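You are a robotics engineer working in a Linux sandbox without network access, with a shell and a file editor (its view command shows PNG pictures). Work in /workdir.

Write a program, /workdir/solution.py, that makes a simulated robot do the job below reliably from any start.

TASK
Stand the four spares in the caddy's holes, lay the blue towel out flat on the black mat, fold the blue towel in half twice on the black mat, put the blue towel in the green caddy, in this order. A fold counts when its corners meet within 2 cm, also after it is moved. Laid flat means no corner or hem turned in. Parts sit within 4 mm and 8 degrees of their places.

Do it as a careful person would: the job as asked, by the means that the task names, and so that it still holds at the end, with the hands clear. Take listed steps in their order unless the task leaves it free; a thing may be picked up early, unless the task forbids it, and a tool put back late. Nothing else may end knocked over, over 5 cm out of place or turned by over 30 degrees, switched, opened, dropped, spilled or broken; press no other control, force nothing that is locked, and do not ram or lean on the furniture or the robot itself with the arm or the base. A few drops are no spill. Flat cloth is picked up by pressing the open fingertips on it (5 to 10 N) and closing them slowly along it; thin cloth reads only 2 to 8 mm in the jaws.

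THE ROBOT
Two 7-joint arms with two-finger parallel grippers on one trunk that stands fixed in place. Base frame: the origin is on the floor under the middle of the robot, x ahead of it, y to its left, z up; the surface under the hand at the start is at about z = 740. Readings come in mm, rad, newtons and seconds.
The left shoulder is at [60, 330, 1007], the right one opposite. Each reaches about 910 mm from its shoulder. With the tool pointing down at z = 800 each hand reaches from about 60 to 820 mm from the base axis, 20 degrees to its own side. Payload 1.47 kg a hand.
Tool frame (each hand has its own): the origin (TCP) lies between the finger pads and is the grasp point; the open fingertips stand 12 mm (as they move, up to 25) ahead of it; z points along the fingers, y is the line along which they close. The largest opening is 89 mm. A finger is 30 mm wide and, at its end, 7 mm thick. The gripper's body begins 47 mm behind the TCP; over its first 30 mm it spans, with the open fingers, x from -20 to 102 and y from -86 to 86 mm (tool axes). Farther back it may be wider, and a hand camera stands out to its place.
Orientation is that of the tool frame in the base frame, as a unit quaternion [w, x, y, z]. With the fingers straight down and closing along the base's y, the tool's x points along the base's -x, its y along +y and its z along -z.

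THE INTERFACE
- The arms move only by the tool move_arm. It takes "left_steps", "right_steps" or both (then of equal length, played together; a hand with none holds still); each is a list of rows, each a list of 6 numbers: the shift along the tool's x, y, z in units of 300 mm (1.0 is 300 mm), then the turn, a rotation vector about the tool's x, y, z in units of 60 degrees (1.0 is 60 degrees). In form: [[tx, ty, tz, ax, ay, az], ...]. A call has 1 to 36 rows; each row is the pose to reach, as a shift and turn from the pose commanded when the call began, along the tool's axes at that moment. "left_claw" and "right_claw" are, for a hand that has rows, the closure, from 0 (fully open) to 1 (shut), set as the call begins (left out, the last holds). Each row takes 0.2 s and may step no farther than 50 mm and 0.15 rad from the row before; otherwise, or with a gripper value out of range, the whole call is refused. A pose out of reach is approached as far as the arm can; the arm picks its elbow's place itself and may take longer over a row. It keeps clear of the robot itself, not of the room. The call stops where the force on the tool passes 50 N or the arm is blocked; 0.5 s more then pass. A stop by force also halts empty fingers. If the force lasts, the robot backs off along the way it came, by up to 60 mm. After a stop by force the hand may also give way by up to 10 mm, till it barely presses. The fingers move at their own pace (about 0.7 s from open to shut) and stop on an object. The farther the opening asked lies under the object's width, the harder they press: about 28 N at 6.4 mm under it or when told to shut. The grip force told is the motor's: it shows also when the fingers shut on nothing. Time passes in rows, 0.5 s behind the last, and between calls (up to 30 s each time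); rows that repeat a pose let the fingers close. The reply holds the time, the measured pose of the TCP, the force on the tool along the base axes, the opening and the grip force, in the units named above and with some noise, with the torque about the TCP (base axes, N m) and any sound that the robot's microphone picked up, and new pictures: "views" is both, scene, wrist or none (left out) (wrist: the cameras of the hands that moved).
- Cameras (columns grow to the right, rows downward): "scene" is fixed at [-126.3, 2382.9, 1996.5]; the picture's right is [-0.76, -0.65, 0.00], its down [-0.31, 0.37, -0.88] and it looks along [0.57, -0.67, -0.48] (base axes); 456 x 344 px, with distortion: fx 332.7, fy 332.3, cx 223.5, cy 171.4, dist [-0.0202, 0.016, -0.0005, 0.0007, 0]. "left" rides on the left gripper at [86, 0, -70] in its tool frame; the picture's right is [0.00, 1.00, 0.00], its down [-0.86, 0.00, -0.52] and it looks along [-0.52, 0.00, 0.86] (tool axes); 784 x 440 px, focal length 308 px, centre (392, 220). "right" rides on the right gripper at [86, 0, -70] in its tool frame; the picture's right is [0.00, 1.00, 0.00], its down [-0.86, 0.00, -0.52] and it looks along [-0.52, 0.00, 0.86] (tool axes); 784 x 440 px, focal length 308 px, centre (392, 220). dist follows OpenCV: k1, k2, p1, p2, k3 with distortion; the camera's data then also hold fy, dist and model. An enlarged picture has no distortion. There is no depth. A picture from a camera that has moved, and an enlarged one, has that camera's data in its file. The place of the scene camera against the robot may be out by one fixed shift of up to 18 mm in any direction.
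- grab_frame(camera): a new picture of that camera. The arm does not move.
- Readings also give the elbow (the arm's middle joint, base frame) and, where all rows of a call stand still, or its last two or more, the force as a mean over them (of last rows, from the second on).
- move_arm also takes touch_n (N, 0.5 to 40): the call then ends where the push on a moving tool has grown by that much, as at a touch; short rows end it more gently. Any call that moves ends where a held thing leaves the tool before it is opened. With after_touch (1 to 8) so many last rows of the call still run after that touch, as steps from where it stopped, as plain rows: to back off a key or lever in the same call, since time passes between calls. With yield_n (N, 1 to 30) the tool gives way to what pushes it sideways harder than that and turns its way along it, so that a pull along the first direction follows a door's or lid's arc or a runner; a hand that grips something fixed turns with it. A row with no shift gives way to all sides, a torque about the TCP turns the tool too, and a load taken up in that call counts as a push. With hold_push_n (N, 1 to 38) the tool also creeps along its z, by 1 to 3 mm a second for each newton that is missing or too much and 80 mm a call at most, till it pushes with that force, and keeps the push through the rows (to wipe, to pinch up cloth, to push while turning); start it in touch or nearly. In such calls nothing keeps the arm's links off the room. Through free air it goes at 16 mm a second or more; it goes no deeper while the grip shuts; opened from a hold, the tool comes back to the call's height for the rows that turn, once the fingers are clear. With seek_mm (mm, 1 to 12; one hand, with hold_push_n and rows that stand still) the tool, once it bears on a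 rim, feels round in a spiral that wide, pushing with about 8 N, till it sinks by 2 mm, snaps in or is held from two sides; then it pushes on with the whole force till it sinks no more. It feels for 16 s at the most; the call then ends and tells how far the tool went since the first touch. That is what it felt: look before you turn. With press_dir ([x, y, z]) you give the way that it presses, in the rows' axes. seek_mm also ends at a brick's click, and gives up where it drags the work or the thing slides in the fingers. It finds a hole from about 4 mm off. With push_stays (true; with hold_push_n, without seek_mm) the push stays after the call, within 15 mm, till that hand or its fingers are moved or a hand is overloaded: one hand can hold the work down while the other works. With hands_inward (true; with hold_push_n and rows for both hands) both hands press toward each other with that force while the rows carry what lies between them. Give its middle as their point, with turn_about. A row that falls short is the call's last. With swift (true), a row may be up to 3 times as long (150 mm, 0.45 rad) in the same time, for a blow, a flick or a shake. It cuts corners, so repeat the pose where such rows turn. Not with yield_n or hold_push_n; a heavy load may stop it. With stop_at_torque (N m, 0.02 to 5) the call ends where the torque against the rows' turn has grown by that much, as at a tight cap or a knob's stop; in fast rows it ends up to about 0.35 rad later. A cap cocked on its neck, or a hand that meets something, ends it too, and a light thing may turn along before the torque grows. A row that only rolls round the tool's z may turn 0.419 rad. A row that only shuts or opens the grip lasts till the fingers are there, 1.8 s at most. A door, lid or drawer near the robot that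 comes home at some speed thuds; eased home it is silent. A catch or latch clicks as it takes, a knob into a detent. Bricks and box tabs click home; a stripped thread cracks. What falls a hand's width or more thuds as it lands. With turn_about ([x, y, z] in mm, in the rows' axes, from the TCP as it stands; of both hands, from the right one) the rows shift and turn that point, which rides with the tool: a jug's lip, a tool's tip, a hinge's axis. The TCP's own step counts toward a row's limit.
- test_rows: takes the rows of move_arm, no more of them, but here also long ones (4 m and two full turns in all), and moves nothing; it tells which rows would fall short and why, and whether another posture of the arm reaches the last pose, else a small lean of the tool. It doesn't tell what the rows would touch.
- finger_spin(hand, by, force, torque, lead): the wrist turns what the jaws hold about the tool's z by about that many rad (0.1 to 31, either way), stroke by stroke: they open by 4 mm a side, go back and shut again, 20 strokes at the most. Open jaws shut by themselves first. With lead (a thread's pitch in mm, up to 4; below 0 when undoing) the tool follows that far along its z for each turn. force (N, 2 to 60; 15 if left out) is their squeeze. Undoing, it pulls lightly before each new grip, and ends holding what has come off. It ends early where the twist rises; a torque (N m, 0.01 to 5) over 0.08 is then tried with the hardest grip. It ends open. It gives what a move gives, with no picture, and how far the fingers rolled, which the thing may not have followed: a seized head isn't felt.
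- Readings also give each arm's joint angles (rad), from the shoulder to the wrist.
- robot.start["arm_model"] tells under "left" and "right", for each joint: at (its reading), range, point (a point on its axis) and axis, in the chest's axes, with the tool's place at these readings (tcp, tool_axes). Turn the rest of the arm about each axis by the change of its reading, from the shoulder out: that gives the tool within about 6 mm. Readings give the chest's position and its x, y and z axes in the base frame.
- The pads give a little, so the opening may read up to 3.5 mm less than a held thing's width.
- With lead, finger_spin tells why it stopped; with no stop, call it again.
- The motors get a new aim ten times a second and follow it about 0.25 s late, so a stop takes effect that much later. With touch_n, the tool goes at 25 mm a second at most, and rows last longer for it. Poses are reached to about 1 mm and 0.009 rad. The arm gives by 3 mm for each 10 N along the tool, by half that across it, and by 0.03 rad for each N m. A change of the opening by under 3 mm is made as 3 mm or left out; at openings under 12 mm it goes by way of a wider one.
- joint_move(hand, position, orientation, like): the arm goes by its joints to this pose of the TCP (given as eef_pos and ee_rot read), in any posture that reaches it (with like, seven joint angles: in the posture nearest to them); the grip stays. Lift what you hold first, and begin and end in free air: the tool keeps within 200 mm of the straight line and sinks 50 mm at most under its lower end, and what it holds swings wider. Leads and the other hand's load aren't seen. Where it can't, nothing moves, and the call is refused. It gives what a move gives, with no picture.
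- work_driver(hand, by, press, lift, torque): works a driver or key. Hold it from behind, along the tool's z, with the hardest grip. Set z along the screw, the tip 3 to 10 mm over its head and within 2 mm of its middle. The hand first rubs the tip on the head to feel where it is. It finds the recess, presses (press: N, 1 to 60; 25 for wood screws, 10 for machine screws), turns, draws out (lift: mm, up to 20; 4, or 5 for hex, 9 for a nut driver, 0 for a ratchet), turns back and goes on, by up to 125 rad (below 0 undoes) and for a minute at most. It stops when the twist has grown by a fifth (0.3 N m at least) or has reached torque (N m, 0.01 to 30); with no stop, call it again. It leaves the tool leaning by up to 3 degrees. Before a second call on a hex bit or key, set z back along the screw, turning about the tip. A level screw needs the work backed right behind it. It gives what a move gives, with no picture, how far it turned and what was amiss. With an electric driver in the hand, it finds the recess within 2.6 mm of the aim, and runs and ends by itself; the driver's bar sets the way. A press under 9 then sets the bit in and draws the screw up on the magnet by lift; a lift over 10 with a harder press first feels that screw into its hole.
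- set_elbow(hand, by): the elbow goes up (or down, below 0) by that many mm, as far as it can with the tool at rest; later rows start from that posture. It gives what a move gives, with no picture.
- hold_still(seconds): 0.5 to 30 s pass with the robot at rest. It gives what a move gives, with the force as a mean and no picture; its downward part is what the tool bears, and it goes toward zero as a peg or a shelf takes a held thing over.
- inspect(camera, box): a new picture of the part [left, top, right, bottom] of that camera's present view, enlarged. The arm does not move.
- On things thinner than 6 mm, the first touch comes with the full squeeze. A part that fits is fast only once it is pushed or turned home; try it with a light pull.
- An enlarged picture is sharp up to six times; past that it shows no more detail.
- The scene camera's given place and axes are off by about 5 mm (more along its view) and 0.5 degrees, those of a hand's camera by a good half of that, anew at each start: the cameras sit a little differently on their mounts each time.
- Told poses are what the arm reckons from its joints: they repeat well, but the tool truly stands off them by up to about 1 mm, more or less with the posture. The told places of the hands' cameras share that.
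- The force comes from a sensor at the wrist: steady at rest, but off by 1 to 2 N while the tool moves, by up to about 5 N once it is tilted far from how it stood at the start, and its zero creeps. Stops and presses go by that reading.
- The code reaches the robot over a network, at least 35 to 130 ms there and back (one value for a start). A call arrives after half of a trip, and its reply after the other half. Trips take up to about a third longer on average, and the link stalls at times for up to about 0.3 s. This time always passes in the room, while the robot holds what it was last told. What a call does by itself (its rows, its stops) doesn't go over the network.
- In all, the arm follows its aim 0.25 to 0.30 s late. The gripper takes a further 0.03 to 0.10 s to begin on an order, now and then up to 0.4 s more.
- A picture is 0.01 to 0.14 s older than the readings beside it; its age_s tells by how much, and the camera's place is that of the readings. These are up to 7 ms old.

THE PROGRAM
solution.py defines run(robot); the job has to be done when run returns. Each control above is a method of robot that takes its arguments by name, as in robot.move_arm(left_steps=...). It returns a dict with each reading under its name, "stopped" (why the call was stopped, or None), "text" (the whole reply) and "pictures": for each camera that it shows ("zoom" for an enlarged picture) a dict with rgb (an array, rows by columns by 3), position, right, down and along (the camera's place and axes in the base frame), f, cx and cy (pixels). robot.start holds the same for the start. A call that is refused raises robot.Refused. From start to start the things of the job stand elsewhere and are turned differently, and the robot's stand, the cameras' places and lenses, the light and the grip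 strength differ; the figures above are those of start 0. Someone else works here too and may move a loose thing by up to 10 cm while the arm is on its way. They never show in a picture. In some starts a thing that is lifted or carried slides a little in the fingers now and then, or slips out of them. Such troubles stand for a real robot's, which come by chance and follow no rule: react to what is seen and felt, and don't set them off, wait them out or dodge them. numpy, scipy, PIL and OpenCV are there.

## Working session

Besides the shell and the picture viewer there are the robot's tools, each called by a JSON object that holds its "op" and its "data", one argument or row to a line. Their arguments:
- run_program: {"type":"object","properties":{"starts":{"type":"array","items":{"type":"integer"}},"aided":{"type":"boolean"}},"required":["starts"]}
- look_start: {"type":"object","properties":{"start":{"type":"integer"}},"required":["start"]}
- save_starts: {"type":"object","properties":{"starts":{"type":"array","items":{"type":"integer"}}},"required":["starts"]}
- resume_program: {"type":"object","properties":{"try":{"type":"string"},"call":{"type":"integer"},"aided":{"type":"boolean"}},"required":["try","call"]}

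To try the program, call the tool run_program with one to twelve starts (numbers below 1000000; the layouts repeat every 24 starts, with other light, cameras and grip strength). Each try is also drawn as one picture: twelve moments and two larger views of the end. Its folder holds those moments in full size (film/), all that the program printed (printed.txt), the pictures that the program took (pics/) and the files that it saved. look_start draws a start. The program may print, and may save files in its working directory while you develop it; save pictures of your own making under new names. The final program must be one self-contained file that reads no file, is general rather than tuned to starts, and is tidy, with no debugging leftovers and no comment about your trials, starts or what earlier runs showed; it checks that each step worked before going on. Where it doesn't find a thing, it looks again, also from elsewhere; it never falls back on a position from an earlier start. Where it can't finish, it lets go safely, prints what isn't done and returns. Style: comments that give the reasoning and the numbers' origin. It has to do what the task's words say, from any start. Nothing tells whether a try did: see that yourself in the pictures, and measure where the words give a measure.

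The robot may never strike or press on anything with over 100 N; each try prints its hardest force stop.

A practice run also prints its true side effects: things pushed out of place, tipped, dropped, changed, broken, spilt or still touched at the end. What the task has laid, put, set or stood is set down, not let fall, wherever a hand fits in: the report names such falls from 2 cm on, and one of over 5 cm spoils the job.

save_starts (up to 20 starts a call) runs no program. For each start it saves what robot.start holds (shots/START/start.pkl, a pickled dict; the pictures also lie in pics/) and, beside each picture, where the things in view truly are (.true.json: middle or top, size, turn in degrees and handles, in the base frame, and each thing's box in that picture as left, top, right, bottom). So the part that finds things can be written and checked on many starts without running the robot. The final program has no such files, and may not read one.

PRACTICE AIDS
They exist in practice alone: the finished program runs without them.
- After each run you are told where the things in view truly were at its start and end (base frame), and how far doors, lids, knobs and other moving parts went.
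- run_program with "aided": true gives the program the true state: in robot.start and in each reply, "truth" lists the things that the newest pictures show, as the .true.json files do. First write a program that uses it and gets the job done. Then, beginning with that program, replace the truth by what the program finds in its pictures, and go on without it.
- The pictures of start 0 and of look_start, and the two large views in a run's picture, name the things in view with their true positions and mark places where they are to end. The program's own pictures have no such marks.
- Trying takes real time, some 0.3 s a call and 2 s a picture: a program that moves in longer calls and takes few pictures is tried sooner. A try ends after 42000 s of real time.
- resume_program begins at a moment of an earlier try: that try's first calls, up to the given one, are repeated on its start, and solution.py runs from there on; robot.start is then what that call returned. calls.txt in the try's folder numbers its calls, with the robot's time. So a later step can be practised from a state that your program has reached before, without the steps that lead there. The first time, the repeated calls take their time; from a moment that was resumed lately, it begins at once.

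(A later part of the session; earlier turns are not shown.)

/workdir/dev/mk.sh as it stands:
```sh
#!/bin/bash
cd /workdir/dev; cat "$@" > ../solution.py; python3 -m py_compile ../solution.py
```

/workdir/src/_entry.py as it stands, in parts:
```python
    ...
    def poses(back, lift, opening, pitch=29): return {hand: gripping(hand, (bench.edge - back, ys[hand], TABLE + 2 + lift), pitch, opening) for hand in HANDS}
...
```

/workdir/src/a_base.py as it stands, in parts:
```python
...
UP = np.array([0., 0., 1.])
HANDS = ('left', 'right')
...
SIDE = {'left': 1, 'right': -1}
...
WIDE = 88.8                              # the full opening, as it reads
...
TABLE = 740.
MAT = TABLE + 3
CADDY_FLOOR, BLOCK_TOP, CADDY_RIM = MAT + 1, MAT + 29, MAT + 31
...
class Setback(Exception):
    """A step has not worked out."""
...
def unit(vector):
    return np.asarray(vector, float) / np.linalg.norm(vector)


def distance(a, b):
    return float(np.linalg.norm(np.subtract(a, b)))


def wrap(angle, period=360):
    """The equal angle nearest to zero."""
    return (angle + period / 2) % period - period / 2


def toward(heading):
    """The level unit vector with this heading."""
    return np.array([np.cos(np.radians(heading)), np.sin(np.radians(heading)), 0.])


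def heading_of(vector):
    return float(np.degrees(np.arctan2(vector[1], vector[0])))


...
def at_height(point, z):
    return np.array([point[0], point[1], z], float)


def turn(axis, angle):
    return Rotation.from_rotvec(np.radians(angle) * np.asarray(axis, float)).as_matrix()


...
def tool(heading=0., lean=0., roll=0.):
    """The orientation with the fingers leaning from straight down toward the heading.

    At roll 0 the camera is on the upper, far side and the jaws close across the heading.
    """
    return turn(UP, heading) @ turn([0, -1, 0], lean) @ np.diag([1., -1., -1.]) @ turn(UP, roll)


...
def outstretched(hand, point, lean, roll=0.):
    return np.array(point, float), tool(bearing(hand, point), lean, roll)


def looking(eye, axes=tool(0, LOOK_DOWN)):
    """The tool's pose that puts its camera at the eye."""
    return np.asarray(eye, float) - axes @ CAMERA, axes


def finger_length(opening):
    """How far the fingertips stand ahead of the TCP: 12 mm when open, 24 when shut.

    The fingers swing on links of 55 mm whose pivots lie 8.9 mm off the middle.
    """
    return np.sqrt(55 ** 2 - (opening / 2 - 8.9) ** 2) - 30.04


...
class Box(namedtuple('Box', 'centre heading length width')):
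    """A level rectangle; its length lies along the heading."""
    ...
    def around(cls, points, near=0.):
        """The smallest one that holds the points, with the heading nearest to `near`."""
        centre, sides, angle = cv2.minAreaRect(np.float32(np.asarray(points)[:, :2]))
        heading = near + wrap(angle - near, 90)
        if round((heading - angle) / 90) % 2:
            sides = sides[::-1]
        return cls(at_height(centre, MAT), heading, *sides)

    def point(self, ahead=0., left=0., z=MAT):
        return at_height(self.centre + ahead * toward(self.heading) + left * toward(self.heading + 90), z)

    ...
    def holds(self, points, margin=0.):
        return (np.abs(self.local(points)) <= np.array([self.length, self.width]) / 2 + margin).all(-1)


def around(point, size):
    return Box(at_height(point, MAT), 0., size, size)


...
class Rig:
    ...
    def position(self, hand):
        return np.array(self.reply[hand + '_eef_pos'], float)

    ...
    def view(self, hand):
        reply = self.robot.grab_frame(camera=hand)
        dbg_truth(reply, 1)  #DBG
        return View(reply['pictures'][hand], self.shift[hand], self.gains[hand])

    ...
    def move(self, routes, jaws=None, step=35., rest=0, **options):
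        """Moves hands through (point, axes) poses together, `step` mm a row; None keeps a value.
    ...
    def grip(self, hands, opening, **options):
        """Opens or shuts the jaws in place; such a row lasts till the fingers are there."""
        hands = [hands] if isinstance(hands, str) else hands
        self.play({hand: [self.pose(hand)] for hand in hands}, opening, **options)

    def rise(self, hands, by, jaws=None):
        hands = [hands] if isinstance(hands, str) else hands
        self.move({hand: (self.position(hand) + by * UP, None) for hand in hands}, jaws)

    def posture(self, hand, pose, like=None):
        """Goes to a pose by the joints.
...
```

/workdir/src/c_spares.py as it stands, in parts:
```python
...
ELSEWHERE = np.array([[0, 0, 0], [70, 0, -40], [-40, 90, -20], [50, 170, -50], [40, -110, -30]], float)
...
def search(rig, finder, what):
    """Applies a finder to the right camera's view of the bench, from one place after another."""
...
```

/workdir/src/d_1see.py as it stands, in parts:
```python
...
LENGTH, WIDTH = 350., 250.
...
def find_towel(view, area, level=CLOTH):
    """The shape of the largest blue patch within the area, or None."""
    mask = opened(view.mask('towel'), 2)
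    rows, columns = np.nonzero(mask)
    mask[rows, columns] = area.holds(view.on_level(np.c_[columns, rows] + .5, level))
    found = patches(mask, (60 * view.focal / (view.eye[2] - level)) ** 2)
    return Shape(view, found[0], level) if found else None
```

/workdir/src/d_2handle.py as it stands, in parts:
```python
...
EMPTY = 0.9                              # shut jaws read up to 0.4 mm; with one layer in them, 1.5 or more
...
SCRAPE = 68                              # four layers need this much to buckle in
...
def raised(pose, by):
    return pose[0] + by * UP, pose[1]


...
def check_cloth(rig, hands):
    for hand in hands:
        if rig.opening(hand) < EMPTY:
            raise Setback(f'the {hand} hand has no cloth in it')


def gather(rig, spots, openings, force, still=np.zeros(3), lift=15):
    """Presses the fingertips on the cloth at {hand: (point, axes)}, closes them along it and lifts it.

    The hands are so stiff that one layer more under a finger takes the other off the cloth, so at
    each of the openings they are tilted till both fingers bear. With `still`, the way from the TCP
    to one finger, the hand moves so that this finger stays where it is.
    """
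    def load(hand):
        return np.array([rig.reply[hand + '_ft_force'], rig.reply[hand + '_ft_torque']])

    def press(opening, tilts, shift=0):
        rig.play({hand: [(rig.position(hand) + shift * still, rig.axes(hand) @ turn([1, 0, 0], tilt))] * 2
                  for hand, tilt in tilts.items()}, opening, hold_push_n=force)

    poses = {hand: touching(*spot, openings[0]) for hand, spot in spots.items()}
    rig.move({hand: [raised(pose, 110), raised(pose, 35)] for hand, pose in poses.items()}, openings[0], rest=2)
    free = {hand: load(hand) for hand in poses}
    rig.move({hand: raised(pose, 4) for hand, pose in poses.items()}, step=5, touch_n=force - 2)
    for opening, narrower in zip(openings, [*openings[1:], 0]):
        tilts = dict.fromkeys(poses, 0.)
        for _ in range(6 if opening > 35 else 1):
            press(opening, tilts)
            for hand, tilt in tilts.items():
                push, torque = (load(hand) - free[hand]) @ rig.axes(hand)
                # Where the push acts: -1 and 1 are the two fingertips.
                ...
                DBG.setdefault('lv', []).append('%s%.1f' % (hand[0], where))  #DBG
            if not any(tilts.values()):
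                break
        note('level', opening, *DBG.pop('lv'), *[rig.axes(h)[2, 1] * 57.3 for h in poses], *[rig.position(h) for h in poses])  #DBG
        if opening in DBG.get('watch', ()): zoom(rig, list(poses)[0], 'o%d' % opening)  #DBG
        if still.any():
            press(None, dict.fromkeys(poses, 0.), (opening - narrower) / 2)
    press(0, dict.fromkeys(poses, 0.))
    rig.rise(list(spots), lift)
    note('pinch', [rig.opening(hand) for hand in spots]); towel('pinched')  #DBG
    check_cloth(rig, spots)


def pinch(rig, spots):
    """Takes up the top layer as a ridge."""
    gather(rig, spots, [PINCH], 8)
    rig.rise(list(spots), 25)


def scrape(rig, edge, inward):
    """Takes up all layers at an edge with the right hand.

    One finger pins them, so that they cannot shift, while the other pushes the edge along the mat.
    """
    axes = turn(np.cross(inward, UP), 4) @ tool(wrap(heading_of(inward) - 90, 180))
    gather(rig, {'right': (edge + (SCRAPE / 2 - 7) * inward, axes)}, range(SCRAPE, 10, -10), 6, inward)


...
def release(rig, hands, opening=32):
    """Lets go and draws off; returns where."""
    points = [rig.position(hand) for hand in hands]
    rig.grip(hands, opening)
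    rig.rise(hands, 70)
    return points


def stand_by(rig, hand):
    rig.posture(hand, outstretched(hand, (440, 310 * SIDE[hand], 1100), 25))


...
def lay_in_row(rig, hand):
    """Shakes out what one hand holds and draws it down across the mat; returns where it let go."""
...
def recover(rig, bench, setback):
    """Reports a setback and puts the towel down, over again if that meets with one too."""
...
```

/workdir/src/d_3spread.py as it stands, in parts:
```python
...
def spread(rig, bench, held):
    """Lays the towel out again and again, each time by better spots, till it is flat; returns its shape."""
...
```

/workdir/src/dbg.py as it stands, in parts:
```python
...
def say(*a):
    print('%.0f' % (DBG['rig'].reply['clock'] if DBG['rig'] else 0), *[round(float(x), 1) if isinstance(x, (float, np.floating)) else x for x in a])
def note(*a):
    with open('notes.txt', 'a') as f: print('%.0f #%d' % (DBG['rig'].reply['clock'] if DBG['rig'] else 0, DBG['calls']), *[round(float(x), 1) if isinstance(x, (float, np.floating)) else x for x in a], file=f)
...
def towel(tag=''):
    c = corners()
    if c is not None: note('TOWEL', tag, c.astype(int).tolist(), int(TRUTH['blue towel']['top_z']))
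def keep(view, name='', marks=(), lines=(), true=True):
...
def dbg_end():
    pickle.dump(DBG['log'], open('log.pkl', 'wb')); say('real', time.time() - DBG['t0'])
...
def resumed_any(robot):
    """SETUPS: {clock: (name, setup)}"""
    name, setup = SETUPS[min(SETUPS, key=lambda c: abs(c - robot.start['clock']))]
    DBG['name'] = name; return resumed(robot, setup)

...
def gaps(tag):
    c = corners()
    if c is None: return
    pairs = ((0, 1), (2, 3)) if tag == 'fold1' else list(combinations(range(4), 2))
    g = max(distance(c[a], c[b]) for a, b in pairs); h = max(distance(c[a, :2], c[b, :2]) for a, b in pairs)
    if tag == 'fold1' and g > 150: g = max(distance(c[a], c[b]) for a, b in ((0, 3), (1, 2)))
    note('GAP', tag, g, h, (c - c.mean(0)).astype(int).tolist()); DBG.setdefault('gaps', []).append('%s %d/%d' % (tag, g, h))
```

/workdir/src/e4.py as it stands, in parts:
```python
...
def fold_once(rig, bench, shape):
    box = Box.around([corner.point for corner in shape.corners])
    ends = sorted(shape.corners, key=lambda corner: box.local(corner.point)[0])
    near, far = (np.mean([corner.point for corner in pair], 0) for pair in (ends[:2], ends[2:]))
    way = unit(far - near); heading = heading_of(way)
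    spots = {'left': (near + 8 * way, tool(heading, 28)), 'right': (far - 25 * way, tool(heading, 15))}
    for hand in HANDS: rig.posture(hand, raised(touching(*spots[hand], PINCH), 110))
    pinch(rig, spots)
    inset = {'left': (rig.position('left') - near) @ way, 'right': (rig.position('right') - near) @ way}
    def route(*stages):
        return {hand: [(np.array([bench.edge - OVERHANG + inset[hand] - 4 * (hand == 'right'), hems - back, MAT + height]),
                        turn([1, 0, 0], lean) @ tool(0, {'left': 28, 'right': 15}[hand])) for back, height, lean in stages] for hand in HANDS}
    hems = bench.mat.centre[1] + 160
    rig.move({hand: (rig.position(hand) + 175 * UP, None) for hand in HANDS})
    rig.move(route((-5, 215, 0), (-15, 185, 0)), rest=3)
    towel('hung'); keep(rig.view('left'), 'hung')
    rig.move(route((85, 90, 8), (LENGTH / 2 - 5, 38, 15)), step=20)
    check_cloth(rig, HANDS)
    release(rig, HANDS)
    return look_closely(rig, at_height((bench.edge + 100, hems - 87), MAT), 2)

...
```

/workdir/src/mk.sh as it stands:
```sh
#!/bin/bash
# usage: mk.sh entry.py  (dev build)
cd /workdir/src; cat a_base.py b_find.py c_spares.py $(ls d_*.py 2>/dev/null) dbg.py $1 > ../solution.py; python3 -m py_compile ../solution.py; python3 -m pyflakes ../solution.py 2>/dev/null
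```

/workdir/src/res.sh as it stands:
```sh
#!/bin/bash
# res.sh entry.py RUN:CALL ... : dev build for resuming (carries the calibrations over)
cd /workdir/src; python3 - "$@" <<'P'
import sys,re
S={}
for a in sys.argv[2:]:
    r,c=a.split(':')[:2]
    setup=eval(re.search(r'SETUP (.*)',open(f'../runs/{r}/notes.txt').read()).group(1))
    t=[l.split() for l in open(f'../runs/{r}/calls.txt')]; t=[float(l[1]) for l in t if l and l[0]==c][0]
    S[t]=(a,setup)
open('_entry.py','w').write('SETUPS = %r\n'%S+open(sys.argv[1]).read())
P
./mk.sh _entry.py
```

{"op": "resume_program", "data": {
  "try": "071_start2",
  "call": 207,
  "aided": true
}}

```text
start 2: the program ran to its end; ended at 390 s after 6 calls; force stops 0; side effects: none; picture: runs/073_start2/film.png
truly, at the start (base frame, mm): grease pot middle [667.0, 8.0, 770.0], turned -114.0 degrees; oil phial middle [695.0, -90.0, 785.0], turned -99.0 degrees; plug carton middle [683.0, -198.0, 780.0], turned -113.0 degrees; tube spanner middle [627.0, -121.0, 778.0], turned -95.0 degrees; blue towel middle [727.0, 218.0, 759.0], its own corners [[699.0, 221.0, 741.0], [672.0, 152.0, 765.0], [665.0, 182.0, 772.0], [830.0, 277.0, 741.0]], 23% lying open; black mat top [690.0, -85.0, 743.0], turned -90.0 degrees; green caddy top [648.0, -405.0, 744.0], turned -90.0 degrees; green caddy middle [675.0, -405.0, 757.0], turned -90.0 degrees
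truly, at the end (base frame, mm): grease pot middle [796.0, -341.0, 771.0], turned -124.0 degrees; oil phial middle [795.0, -391.0, 786.0], turned -109.0 degrees; plug carton middle [795.0, -434.0, 781.0], turned -90.0 degrees; tube spanner middle [796.0, -475.0, 779.0], turned -125.0 degrees; blue towel middle [646.0, -83.0, 744.0], its own corners [[775.0, 92.0, 746.0], [520.0, 92.0, 749.0], [519.0, -260.0, 744.0], [774.0, -257.0, 750.0]], 100% lying open; black mat top [690.0, -85.0, 743.0], turned -90.0 degrees; green caddy top [648.0, -405.0, 744.0], turned -90.0 degrees
390 SETBACK the left hand did not reach [527. -85. 881.]
390 None
390 real 4.8
```

```bash
cd /workdir/dev; cut -c1-170 ../runs/073_start2/notes.txt | tail -n +3 | sed -e 's/\(\.[0-9]\)[0-9]*/\1/g'; python3 tc.py 073_ . 4 460 "1:"
```

```text
387 #4 REFUSED left [527.5 -85.3 880.9] [ 0.8  0.4  0.   1.9 -0.6  0.6  1.3]
390 #5 SHORT left [510.8 -11.6 921.2] [0.0, 0.2, 0.7, 2.0, -0.7, 0.6, 1.2] lbow: [78.2, -315.9, 1304.0]
left joints allow a turn about the tool's z of: [2.7, -1.7]
chest position: [-0.0, -0.1, 1007.0]
chest axes: [[1.0, -0.0, 0.0], [0.0, 1.0, 0.0], [0.0, 0.0, 1.0]]Traceback (most recent call last):
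  File "/workdir/dev/tc.py", line 17, in <module>
    cv2.imwrite('/tmp/a.png',np.vstack([np.hstack(ims[i:i+cols]) for i in range(0,len(ims),cols)])); print(len(ims))
                             ~~~~~~~~~^^^^^^^^^^^^^^^^^^^^^^^^^^^^^^^^^^^^^^^^^^^^^^^^^^^^^^^^^^^^
    return _nx.concatenate(arrs, 0, dtype=dtype, casting=casting)
           ~~~~~~~~~~~~~~~^^^^^^^^^^^^^^^^^^^^^^^^^^^^^^^^^^^^^^^
ValueError: need at least one array to concatenate
```

View /tmp/a.png

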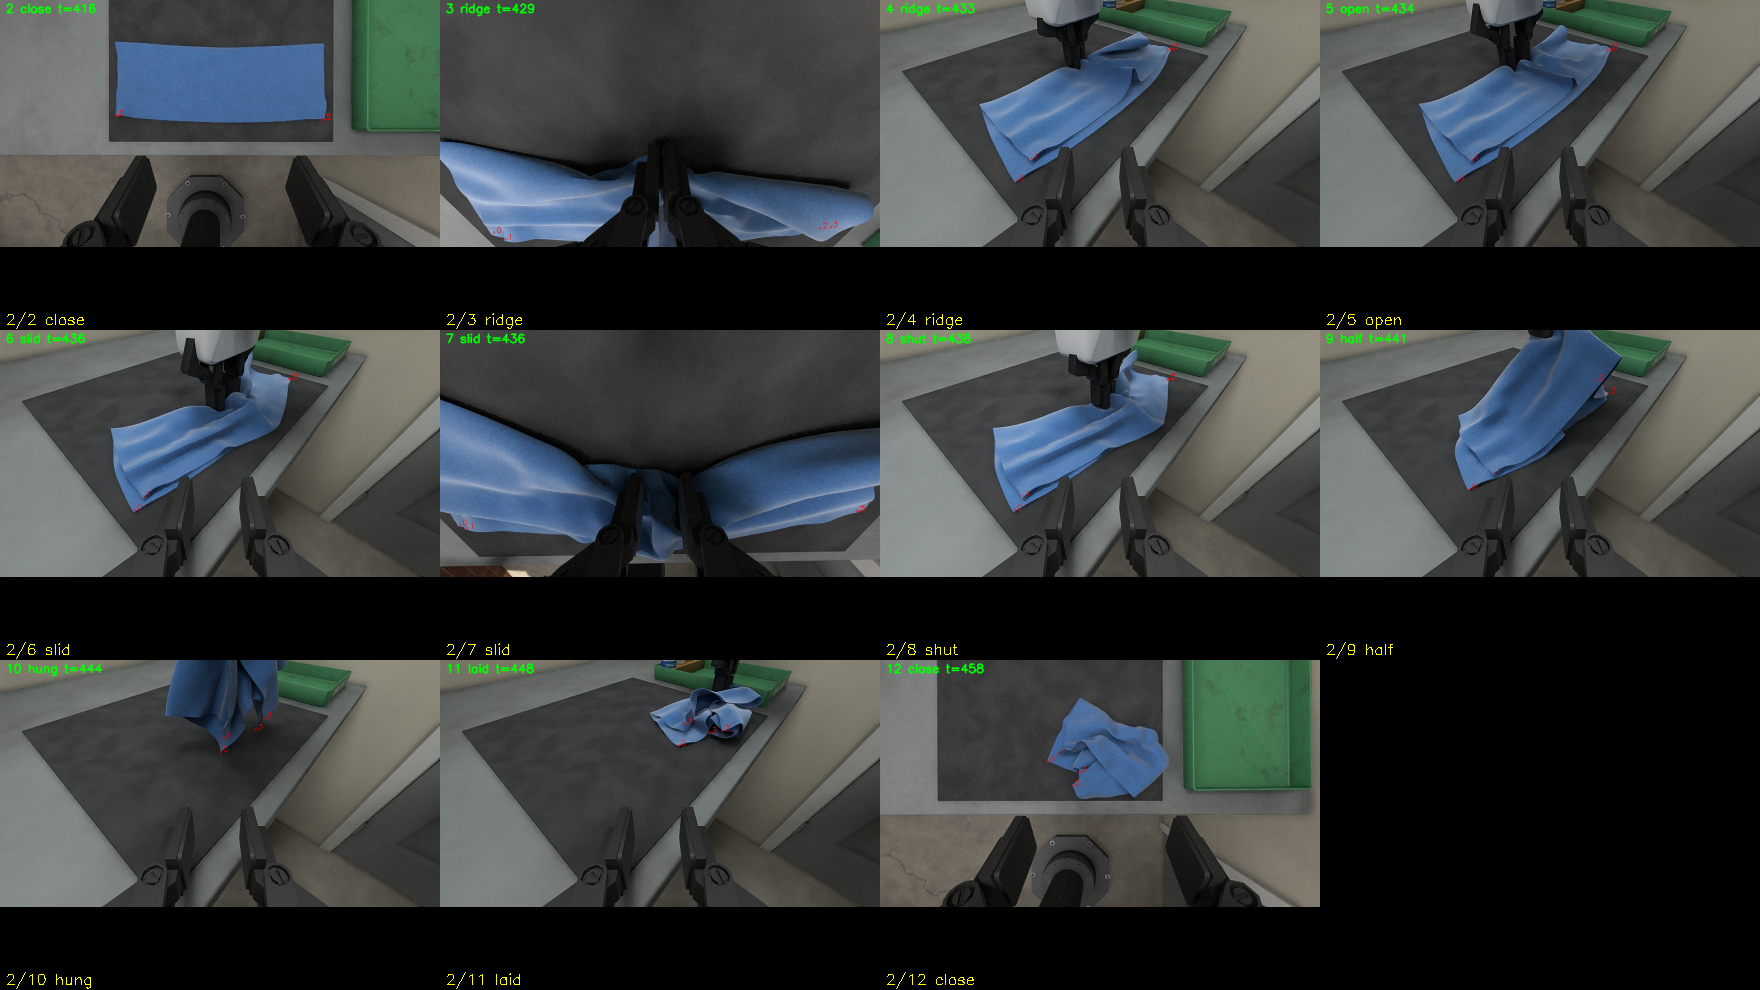

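```bash
cd /workdir/src; sed -i 's/for hand in HANDS: rig.posture(hand, raised(touching/for hand in HANDS[::-1]: rig.posture(hand, raised(touching/' e4.py; python3 - <<'P'
s=open('e4.py').read()
s=s.replace("""    for hand in HANDS:
        high = (bench.edge + 20""","""    for hand in HANDS[::-1]:
        high = (bench.edge + 20""")
open('e4.py','w').write(s)
P
./res.sh e4.py 071_start2:207
cat > ../dev/n.sh <<'P'
#!/bin/bash
# n.sh RUN cols width : notes + pictures
cd /workdir/dev; rm -f /tmp/a.png; cat ../runs/$1*/notes.txt | tail -n +3 | grep -v "^[a-z]\| level " | sed -e 's/Box(centre=array(//; s/heading=//; s/length=//; s/width=//; s/\(\.[0-9]\)[0-9]*/\1/g' | cut -c1-160; python3 tc.py $1 . ${2:-4} ${3:-440} "1:"
P
chmod +x ../dev/n.sh
```

```text
(no output)
```

{"op": "resume_program", "data": {
  "try": "071_start2",
  "call": 207,
  "aided": true
}}

```text
start 2: the program ran to its end; ended at 453 s after 38 calls; force stops 0; side effects: none; picture: runs/074_start2/film.png
truly, at the start (base frame, mm): grease pot middle [667.0, 8.0, 770.0], turned -114.0 degrees; oil phial middle [695.0, -90.0, 785.0], turned -99.0 degrees; plug carton middle [683.0, -198.0, 780.0], turned -113.0 degrees; tube spanner middle [627.0, -121.0, 778.0], turned -95.0 degrees; blue towel middle [727.0, 218.0, 759.0], its own corners [[699.0, 221.0, 741.0], [672.0, 152.0, 765.0], [665.0, 182.0, 772.0], [830.0, 277.0, 741.0]], 23% lying open; black mat top [690.0, -85.0, 743.0], turned -90.0 degrees; green caddy top [648.0, -405.0, 744.0], turned -90.0 degrees; green caddy middle [675.0, -405.0, 757.0], turned -90.0 degrees
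truly, at the end (base frame, mm): grease pot middle [796.0, -341.0, 771.0], turned -124.0 degrees; oil phial middle [795.0, -391.0, 786.0], turned -109.0 degrees; plug carton middle [795.0, -434.0, 781.0], turned -90.0 degrees; tube spanner middle [796.0, -475.0, 779.0], turned -125.0 degrees; blue towel middle [650.0, -10.0, 748.0], its own corners [[705.0, 74.0, 746.0], [719.0, 72.0, 752.0], [718.0, 69.0, 754.0], [703.0, 74.0, 744.0]], 25% lying open; black mat top [690.0, -85.0, 743.0], turned -90.0 degrees; green caddy middle [675.0, -405.0, 757.0], turned -90.0 degrees
439 None
443 held [2.8, 2.4]
453 SETBACK the left hand did not reach [724.  66. 858.]
453 ['fold1 15/254']
453 real 175.7
```

```bash
/workdir/dev/n.sh 074_
```

```text
405 #12 pinch [2.4, 2.4]
405 #12 TOWEL pinched [[778, 74, 745], [524, 77, 748], [519, -247, 744], [774, -246, 750]] 770
411 #15 TOWEL hung [[706, 106, 745], [458, 115, 743], [452, 107, 741], [699, 86, 746]] 916
424 #23 TOWEL  [[707, 76, 745], [453, 71, 737], [454, 69, 722], [705, 75, 744]] 754
424 #23 box [583. , -12.6, 743. ]), 0.1, 256.7, 182.2) 94.5
424 #23 GAP fold1 15.2 254.0 [[127, 3, 8], [-126, -1, 0], [-125, -3, -15], [125, 2, 7]]
439 #29 TOWEL scooped [[707, 76, 745], [454, 71, 752], [451, 68, 753], [705, 75, 744]] 763
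443 #32 TOWEL held [[705, 73, 745], [452, 71, 751], [450, 66, 752], [704, 74, 744]] 753
450 #35 TOWEL landed [[705, 74, 746], [697, 72, 770], [697, 68, 775], [703, 74, 744]] 775
453 #38 SHORT left [714.6  66.1 783.7] [0.2, 1.3, 0.2, 0.4, 0.0, 1.4, 1.8] t the tool's z of: [5.0, -1.2]
8
```

View /tmp/a.png

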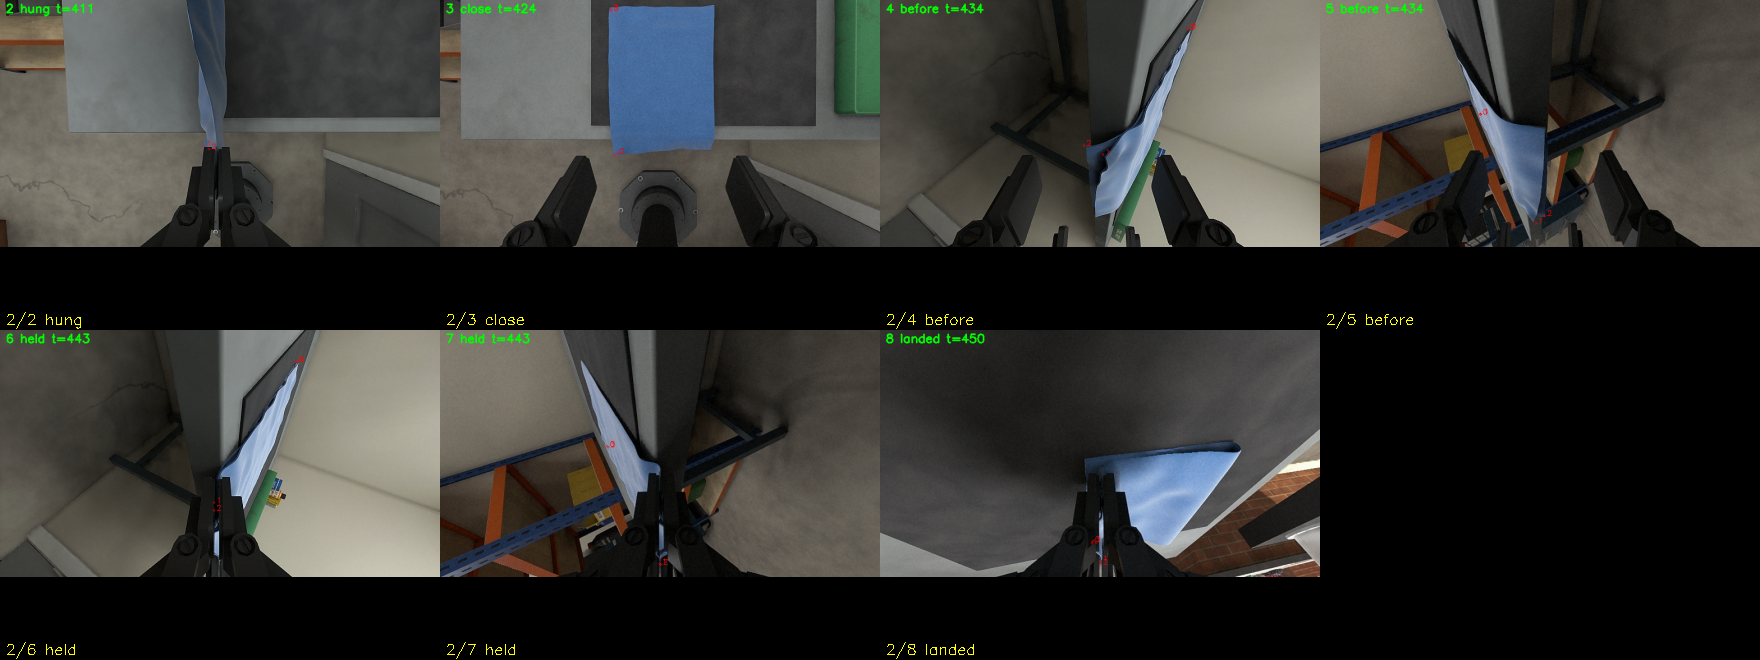

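```bash
ls /workdir/runs | tail -3
```

```text
072_start2
073_start2
074_start2
```

```bash
cd /workdir/src; cat > d_4fold.py <<'P'


# ---------------------------------------------------------------------------------- folding

# The second fold needs a grip on both layers, and a pinch takes only the upper one. So the first
# fold is laid with its near side just over the table's edge, where it can be taken by its faces.
OVERHANG = 28


def look_closely(rig, point, layers):
    """The rectangle round the folded towel, heading away from the robot."""
    stand_by(rig, 'left')
    for offset in ELSEWHERE / 2:
        rig.posture('right', looking(at_height(point, MAT + 300) - [40, 0, 0] + offset))
        rig.grip('right', WIDE)
        shape = find_towel(rig.view('right'), around(point, 420), MAT + 2.5 * layers)
        if shape is not None:
            box = Box.around(shape.outline)
            keep(shape.view, 'close'); towel(); note('box', box, shape.area * LENGTH * WIDTH / box.length / box.width * 100); gaps('fold%d' % (layers // 2))  #DBG
            return box
    raise Setback('the towel is not to be seen')


def check_fold(box, length, width):
    """Layers that have shifted make the outline larger. Well folded, it reads about 7 mm over size."""
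    if not (-8 < box.length - length < 20 and -8 < box.width - width < 20):
        raise Setback(f'the fold came out {box.length:.0f} by {box.width:.0f} mm')


def fold_once(rig, bench, shape):
    """Pinches up the towel's short middle line, so that its halves hang side by side, and lays them down."""
    corners = sorted((corner.point for corner in shape.corners), key=lambda point: point[0])
    near, far = np.mean(corners[:2], 0), np.mean(corners[2:], 0)
    way = unit(far - near)
    # One hand works behind the other; with these leans the arms' middles stay 150 mm apart.
    # A leaning finger touches with its near edge, so the two spots are not equally far in.
    leans = {'right': 15, 'left': 28}
    spots = {'right': far - 25 * way, 'left': near + 8 * way}
    pinch(rig, {hand: (spots[hand], tool(heading_of(way), leans[hand])) for hand in leans})
    xs = {hand: bench.edge - OVERHANG + 0.98 * (rig.position(hand) - near) @ way for hand in HANDS}
    hems = bench.mat.point(0, bench.mat.width / 2 - 35)[1]

    def routes(*stages):
        return {hand: [(np.array([xs[hand], hems - right, MAT + height]), turn([1, 0, 0], tilt) @ tool(0, leans[hand]))
                       for right, height, tilt in stages] for hand in HANDS}

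    rig.rise(HANDS, 175)
    # The hems touch down 15 mm early and are drawn to their place, which lines them up.
    rig.move(routes((-5, 215, 0), (-15, 185, 0)), rest=3)
    rig.move(routes((85, 90, 8), (LENGTH / 2 - 5, 38, 15)), step=20)
    check_cloth(rig, HANDS)
    release(rig, HANDS)
    half = look_closely(rig, np.array([bench.edge + 100, hems - LENGTH / 4]), 2)
    check_fold(half, WIDTH, LENGTH / 2)
    return half


def by_faces(hand, tip, pitch, opening=0.):
    """The pose with the lower fingertip at `tip`, the fingers pointing ahead and `pitch` below level.

    The hands come in 15 degrees from their own sides, with their cameras outward.
    """
    axes = turn([0, 1, 0], pitch) @ turn(UP, -15 * SIDE[hand]) @ tool(0, 90, -90 * SIDE[hand])
    return np.array(tip, float) - axes @ [0, -SIDE[hand] * opening / 2, finger_length(opening)], axes


LEVEL = 29                               # any nearer to level, the forearm meets the trunk


def take_near_side(rig, edge, ys):
    """Scoops up the side that droops over the table's edge at {hand: y} and grips it."""
    def routes(hands, *stages):
        return {hand: [by_faces(hand, (edge - back, ys[hand], TABLE + 2 + up), LEVEL, opening) for back, up, opening in stages]
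                for hand in hands}

    # The wrists have to bend up, and do so safely only from these postures.
    for hand in ('right', 'left'):
        rig.posture(hand, outstretched(hand, (edge + 20, ys[hand] + 40 * SIDE[hand], MAT + 210), 25))
    rig.move(routes(HANDS, (50, 150, 75), (50, 40, 75)), 75)
    hands = HANDS
    for gap in (7, 10, 4):
        rig.move(routes(hands, (50, -42, 75)), 75)
        # Drawing back as it rises, a finger straightens the cloth rather than rucking it.
        rig.move(routes(hands, (gap, -42, 75), (gap, -28, 75), (gap + 7, 0, 75)), step=5, touch_n=4)
        note('scooped', gap, rig.stopped)  #DBG
        if not rig.stopped:
            for opening in (50, 25, 0):
                rig.move(routes(hands, (gap + 7, 0, opening)), opening, rest=2)
            note('held', [rig.opening(hand) for hand in HANDS]); towel()  #DBG
            hands = [hand for hand in hands if not EMPTY < rig.opening(hand) < 6]     # a crumpled corner reads 10 mm
            if not hands:
                return
            rig.move(routes(hands, (gap + 7, 0, 25)), 25, rest=2)
        rig.move(routes(hands, (55, -10, 25)), step=15)
    raise Setback('the side at the edge could not be gripped')


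# The way of the fingertips in the second fold: the part of the way across, the height and the hands'
# pitch. The arc is flattened to 90 mm from 107, to leave the other half in peace.
TURN_OVER = ((0.02, 25, 35), (0.12, 58, 45), (0.3, 82, 58), (0.5, 90, 70), (0.7, 80, 80), (0.88, 52, 88), (1, 16, 94))
FLAP = 28                                # how far the hems fall on beyond the fingertips when they are let go


def fold_again(rig, bench, half):
    """Turns the near half over on to the far half by its two corners."""
    across = {hand: SIDE[hand] * (LENGTH / 4 - 16) for hand in HANDS}
    starts = {hand: np.array([bench.edge - 10, half.point(-100, across[hand])[1], TABLE + 2]) for hand in HANDS}
    ends = {hand: half.point(half.length / 2 - 3 - FLAP, across[hand], TABLE + 2) for hand in HANDS}
    try:
        take_near_side(rig, bench.edge, {hand: starts[hand][1] for hand in HANDS})
        rig.move({hand: [by_faces(hand, starts[hand] + part * (ends[hand] - starts[hand]) + up * UP, pitch)
                         for part, up, pitch in TURN_OVER] for hand in HANDS}, step=15, rest=1)
        towel('landed')  #DBG
        check_cloth(rig, HANDS)
    except Setback:
        rig.grip(HANDS, 14)
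        rig.move({hand: [(rig.position(hand) - 40 * rig.axes(hand)[:, 2], None),
                         by_faces(hand, at_height(starts[hand] - [40, 0, 0], MAT + 150), LEVEL),
                         by_faces(hand, at_height(starts[hand], MAT + 200), 70)] for hand in HANDS})
        raise
    # Going on ahead, the near fingers stroke the hems down.
    rig.grip(HANDS, 20)
    rig.move({hand: [by_faces(hand, ends[hand] + [ahead, 0, up], pitch) for ahead, up, pitch in ((25, 22, 85), (25, 100, 70))]
              for hand in HANDS}, step=15)
    pile = look_closely(rig, half.point(WIDTH / 4), 4)
    check_fold(pile, WIDTH / 2, LENGTH / 2)
    return pile


def compartment_of(caddy):
    """The caddy's floor, from its near wall to its block."""
    return Box(caddy.box.point(-27), caddy.box.heading, caddy.box.length - 64, caddy.box.width - 8)


def carry(rig, pile, floor):
    """Takes the folded towel by its closed side and lays it in the caddy, the open side first."""
    inward = toward(pile.heading)
    scrape(rig, pile.point(-pile.length / 2), inward)
    if rig.opening('right') < 4.5:                    # all four layers, doubled, read 7 mm
        raise Setback('the hand has only a part of the folded towel')
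    hanging = WIDTH / 2 - 45
    axes = tool(floor.heading)

    def route(*stages):
        return {'right': [(floor.point(-5, left - floor.width / 2, CADDY_FLOOR + finger_length(0) + height), axes)
                          for left, height in stages]}

    rig.move({'right': [(at_height(rig.position('right') + hanging * inward, MAT + hanging + 90), None), (None, axes)]}, step=20)
    rig.move(route((45, hanging + 65), (30, hanging + 30)), step=25, rest=3)
    towel('over'); keep(rig.view('right'), 'over')  #DBG
    rig.move(route((24, hanging - 5), (70, hanging / 2 - 5), (hanging + 38, 14)), step=15)
    towel('laid')  #DBG
    check_cloth(rig, ['right'])
    release(rig, ['right'], SCRAPE)


def look_into(rig, floor):
    """The towel's shape in the caddy, or None."""
    rig.posture('right', looking(floor.point(-40, 0, MAT + 300)))
    rig.grip('right', WIDE)
    shape = find_towel(rig.view('right'), floor._replace(width=floor.width + 60), CADDY_FLOOR + 10)
    if shape: keep(shape.view, 'in'); towel(); note('box', Box.around(shape.outline, 90)); gaps('in')  #DBG
    return shape


def fetch_back(rig, floor):
    """Takes the towel out of the caddy again, if it is there; returns where it was let go."""
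    shape = look_into(rig, floor)
    if shape is None:
        return None
    spots = [floor.point(ahead, left) for ahead in range(-60, 41, 10) for left in range(-30, 31, 10)]
    pinch(rig, {'right': (max(spots, key=shape.depth), tool(floor.heading + 90))})
    rig.move({'right': (at_height(rig.position('right'), MAT + 360), None)})
    return lay_in_row(rig, 'right')


def stow_towel(rig, bench, steps):
    """Spreads, folds and stows the towel; whatever goes wrong after the spreading, it starts afresh."""
    held, floor = None, None
    for _ in range(DBG.get('tries', 6)):
        try:
            held = floor and fetch_back(rig, floor) or held
        except Setback as setback:
            recover(rig, bench, setback)
            continue
        steps.clear()
        shape = spread(rig, bench, held)
        try:
            steps.append('laid flat')
            pile = fold_again(rig, bench, fold_once(rig, bench, shape))
            steps.append('folded')
            floor = compartment_of(search(rig, find_caddy, 'the caddy'))
            note('floor', floor)  #DBG
            carry(rig, pile, floor)
            shape = look_into(rig, floor)
            if shape is None or not floor.holds(shape.outline, 5).all():
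                raise Setback('the towel is not wholly in the caddy')
            check_fold(Box.around(shape.outline, floor.heading + 90), WIDTH / 2, LENGTH / 2)
            steps.append('put in the caddy')
            return
        except Setback as setback:
            held = recover(rig, bench, setback)
    raise Setback('the towel would not stay folded')
P
python3 - <<'P'
s=open('d_2handle.py').read()
s=s.replace("tool(wrap(heading_of(inward) - 90, 180))","tool(heading_of(inward) + 90)")
s=s.replace("""    rig.move({hand: [raised(pose, 110), raised(pose, 35)] for hand, pose in poses.items()}, openings[0], rest=2)
    free =""","""    for hand in sorted(poses, reverse=True):          # the right hand first, as it has been looking from the middle
        rig.posture(hand, raised(poses[hand], 110))
    rig.move({hand: raised(pose, 35) for hand, pose in poses.items()}, openings[0], rest=2)
    free =""")
s=s.replace(", still=np.zeros(3), lift=15):",", still=np.zeros(3)):").replace("rig.rise(list(spots), lift)","rig.rise(list(spots), 15)")
open('d_2handle.py','w').write(s)
s=open('dbg.py').read()
s=s.replace("""    pairs = ((0, 1), (2, 3)) if tag == 'fold1' else""","""    pairs = ((0, 3), (1, 2)) if tag == 'fold1' else""").replace("""    if tag == 'fold1' and g > 150: g = max(distance(c[a], c[b]) for a, b in ((0, 3), (1, 2)))
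""","")
open('dbg.py','w').write(s)
P
cat > e2.py <<'P'
def run(robot):
    rig, bench = resumed_any(robot); steps = []; DBG['tries'] = 1
    try: stow_towel(rig, bench, steps)
    except Setback as e: say('SETBACK', e)
    finally: say(DBG.get('areas'), DBG.get('gaps'), steps[-1:]); dbg_end()
P
./res.sh e2.py 071_start2:207 071_start1:217 071_start21:296 071_start23:218
```

```text
(no output)
```

{"op": "resume_program", "data": {
  "try": "071_start2",
  "call": 207,
  "aided": true
}}

```text
start 2: the program ran to its end; ended at 510 s after 69 calls; force stops 0; side effects: none; picture: runs/075_start2/film.png
truly, at the start (base frame, mm): grease pot middle [667.0, 8.0, 770.0], turned -114.0 degrees; oil phial middle [695.0, -90.0, 785.0], turned -99.0 degrees; plug carton middle [683.0, -198.0, 780.0], turned -113.0 degrees; tube spanner middle [627.0, -121.0, 778.0], turned -95.0 degrees; blue towel middle [727.0, 218.0, 759.0], its own corners [[699.0, 221.0, 741.0], [672.0, 152.0, 765.0], [665.0, 182.0, 772.0], [830.0, 277.0, 741.0]], 23% lying open; black mat top [690.0, -85.0, 743.0], turned -90.0 degrees; green caddy top [648.0, -405.0, 744.0], turned -90.0 degrees; green caddy middle [675.0, -405.0, 757.0], turned -90.0 degrees
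truly, at the end (base frame, mm): grease pot middle [796.0, -341.0, 771.0], turned -124.0 degrees; oil phial middle [795.0, -391.0, 786.0], turned -109.0 degrees; plug carton middle [795.0, -434.0, 781.0], turned -90.0 degrees; tube spanner middle [796.0, -475.0, 779.0], turned -125.0 degrees; blue towel middle [642.0, -390.0, 754.0], its own corners [[728.0, -441.0, 758.0], [725.0, -441.0, 763.0], [697.0, -440.0, 769.0], [704.0, -442.0, 745.0]], 21% lying open; black mat top [690.0, -85.0, 743.0], turned -90.0 degrees; green caddy top [648.0, -405.0, 744.0], turned -90.0 degrees; green caddy middle [675.0, -405.0, 757.0], turned -90.0 degrees
510 [105] ['fold1 36/31', 'fold2 35/31', 'in 32/31'] ['put in the caddy']
510 real 388.7
```

```bash
/workdir/dev/n.sh 075_
```

```text
387 #4 area 105.7 100.0 [(89, 3), (88, 2), (88, 4), (94, 0)] real 2.3
407 #13 pinch [2.4, 2.4]
407 #13 TOWEL pinched [[778, 75, 745], [523, 76, 747], [520, -246, 744], [774, -246, 750]] 770
426 #23 TOWEL  [[708, 74, 745], [454, 73, 738], [468, 47, 716], [707, 43, 744]] 751
426 #23 box [582.2, -12. , 743. ]), -0.9, 254.5, 181.7) 93.4
426 #23 GAP fold1 36.8 31.0 [[123, 14, 9], [-130, 13, 2], [-116, -12, -19], [122, -16, 8]]
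442 #28 scooped 7 None
447 #31 held [2.8, 2.4]
447 #31 TOWEL  [[703, 75, 746], [454, 74, 747], [458, 47, 744], [702, 45, 744]] 755
453 #32 TOWEL landed [[704, 76, 744], [681, 70, 770], [680, 44, 767], [702, 45, 744]] 774
463 #38 TOWEL  [[703, 75, 745], [704, 71, 753], [698, 44, 761], [702, 45, 744]] 762
463 #38 box [640.5, -12.4, 743. ]), -0.7, 127.7, 184.2) 95.2
463 #38 GAP fold2 35.2 31.4 [[1, 16, -5], [2, 12, 2], [-3, -14, 10], [0, -13, -6]]
465 #40 floor [ 647.8, -403.6,  743. ]), 0.0, 238.5, 187.9)
491 #59 pinch [7.2]
491 #59 TOWEL pinched [[701, 75, 746], [705, 71, 752], [699, 44, 757], [701, 44, 744]] 792
494 #60 swing 30 -199.9 [713.4 -13.9 907. ] [ 642.9 -467.5  878.2]
496 #61 POSTURE right [713.4 -13.9 907. ] [0.3, 1.3, 1.1, 0.2, -1.1, 1.6, -0.9] [0.4, 1.2, 0.0, 0.3, -0.0, 1.5, -1.0] [321.1, -199.0, 1066.0]
501 #62 TOWEL over [[718, -495, 785], [711, -505, 786], [690, -506, 800], [711, -464, 783]] 889
504 #64 TOWEL laid [[725, -441, 761], [722, -440, 767], [694, -439, 772], [704, -442, 746]] 794
510 #69 TOWEL  [[728, -441, 758], [725, -441, 763], [697, -440, 769], [704, -442, 745]] 783
510 #69 box [ 640.1, -387.7,  743. ]), 90.6, 120.5, 177.9)
510 #69 GAP in 32.9 31.0 [[14, 0, 0], [11, 0, 4], [-16, 1, 10], [-9, -1, -13]]
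4
```

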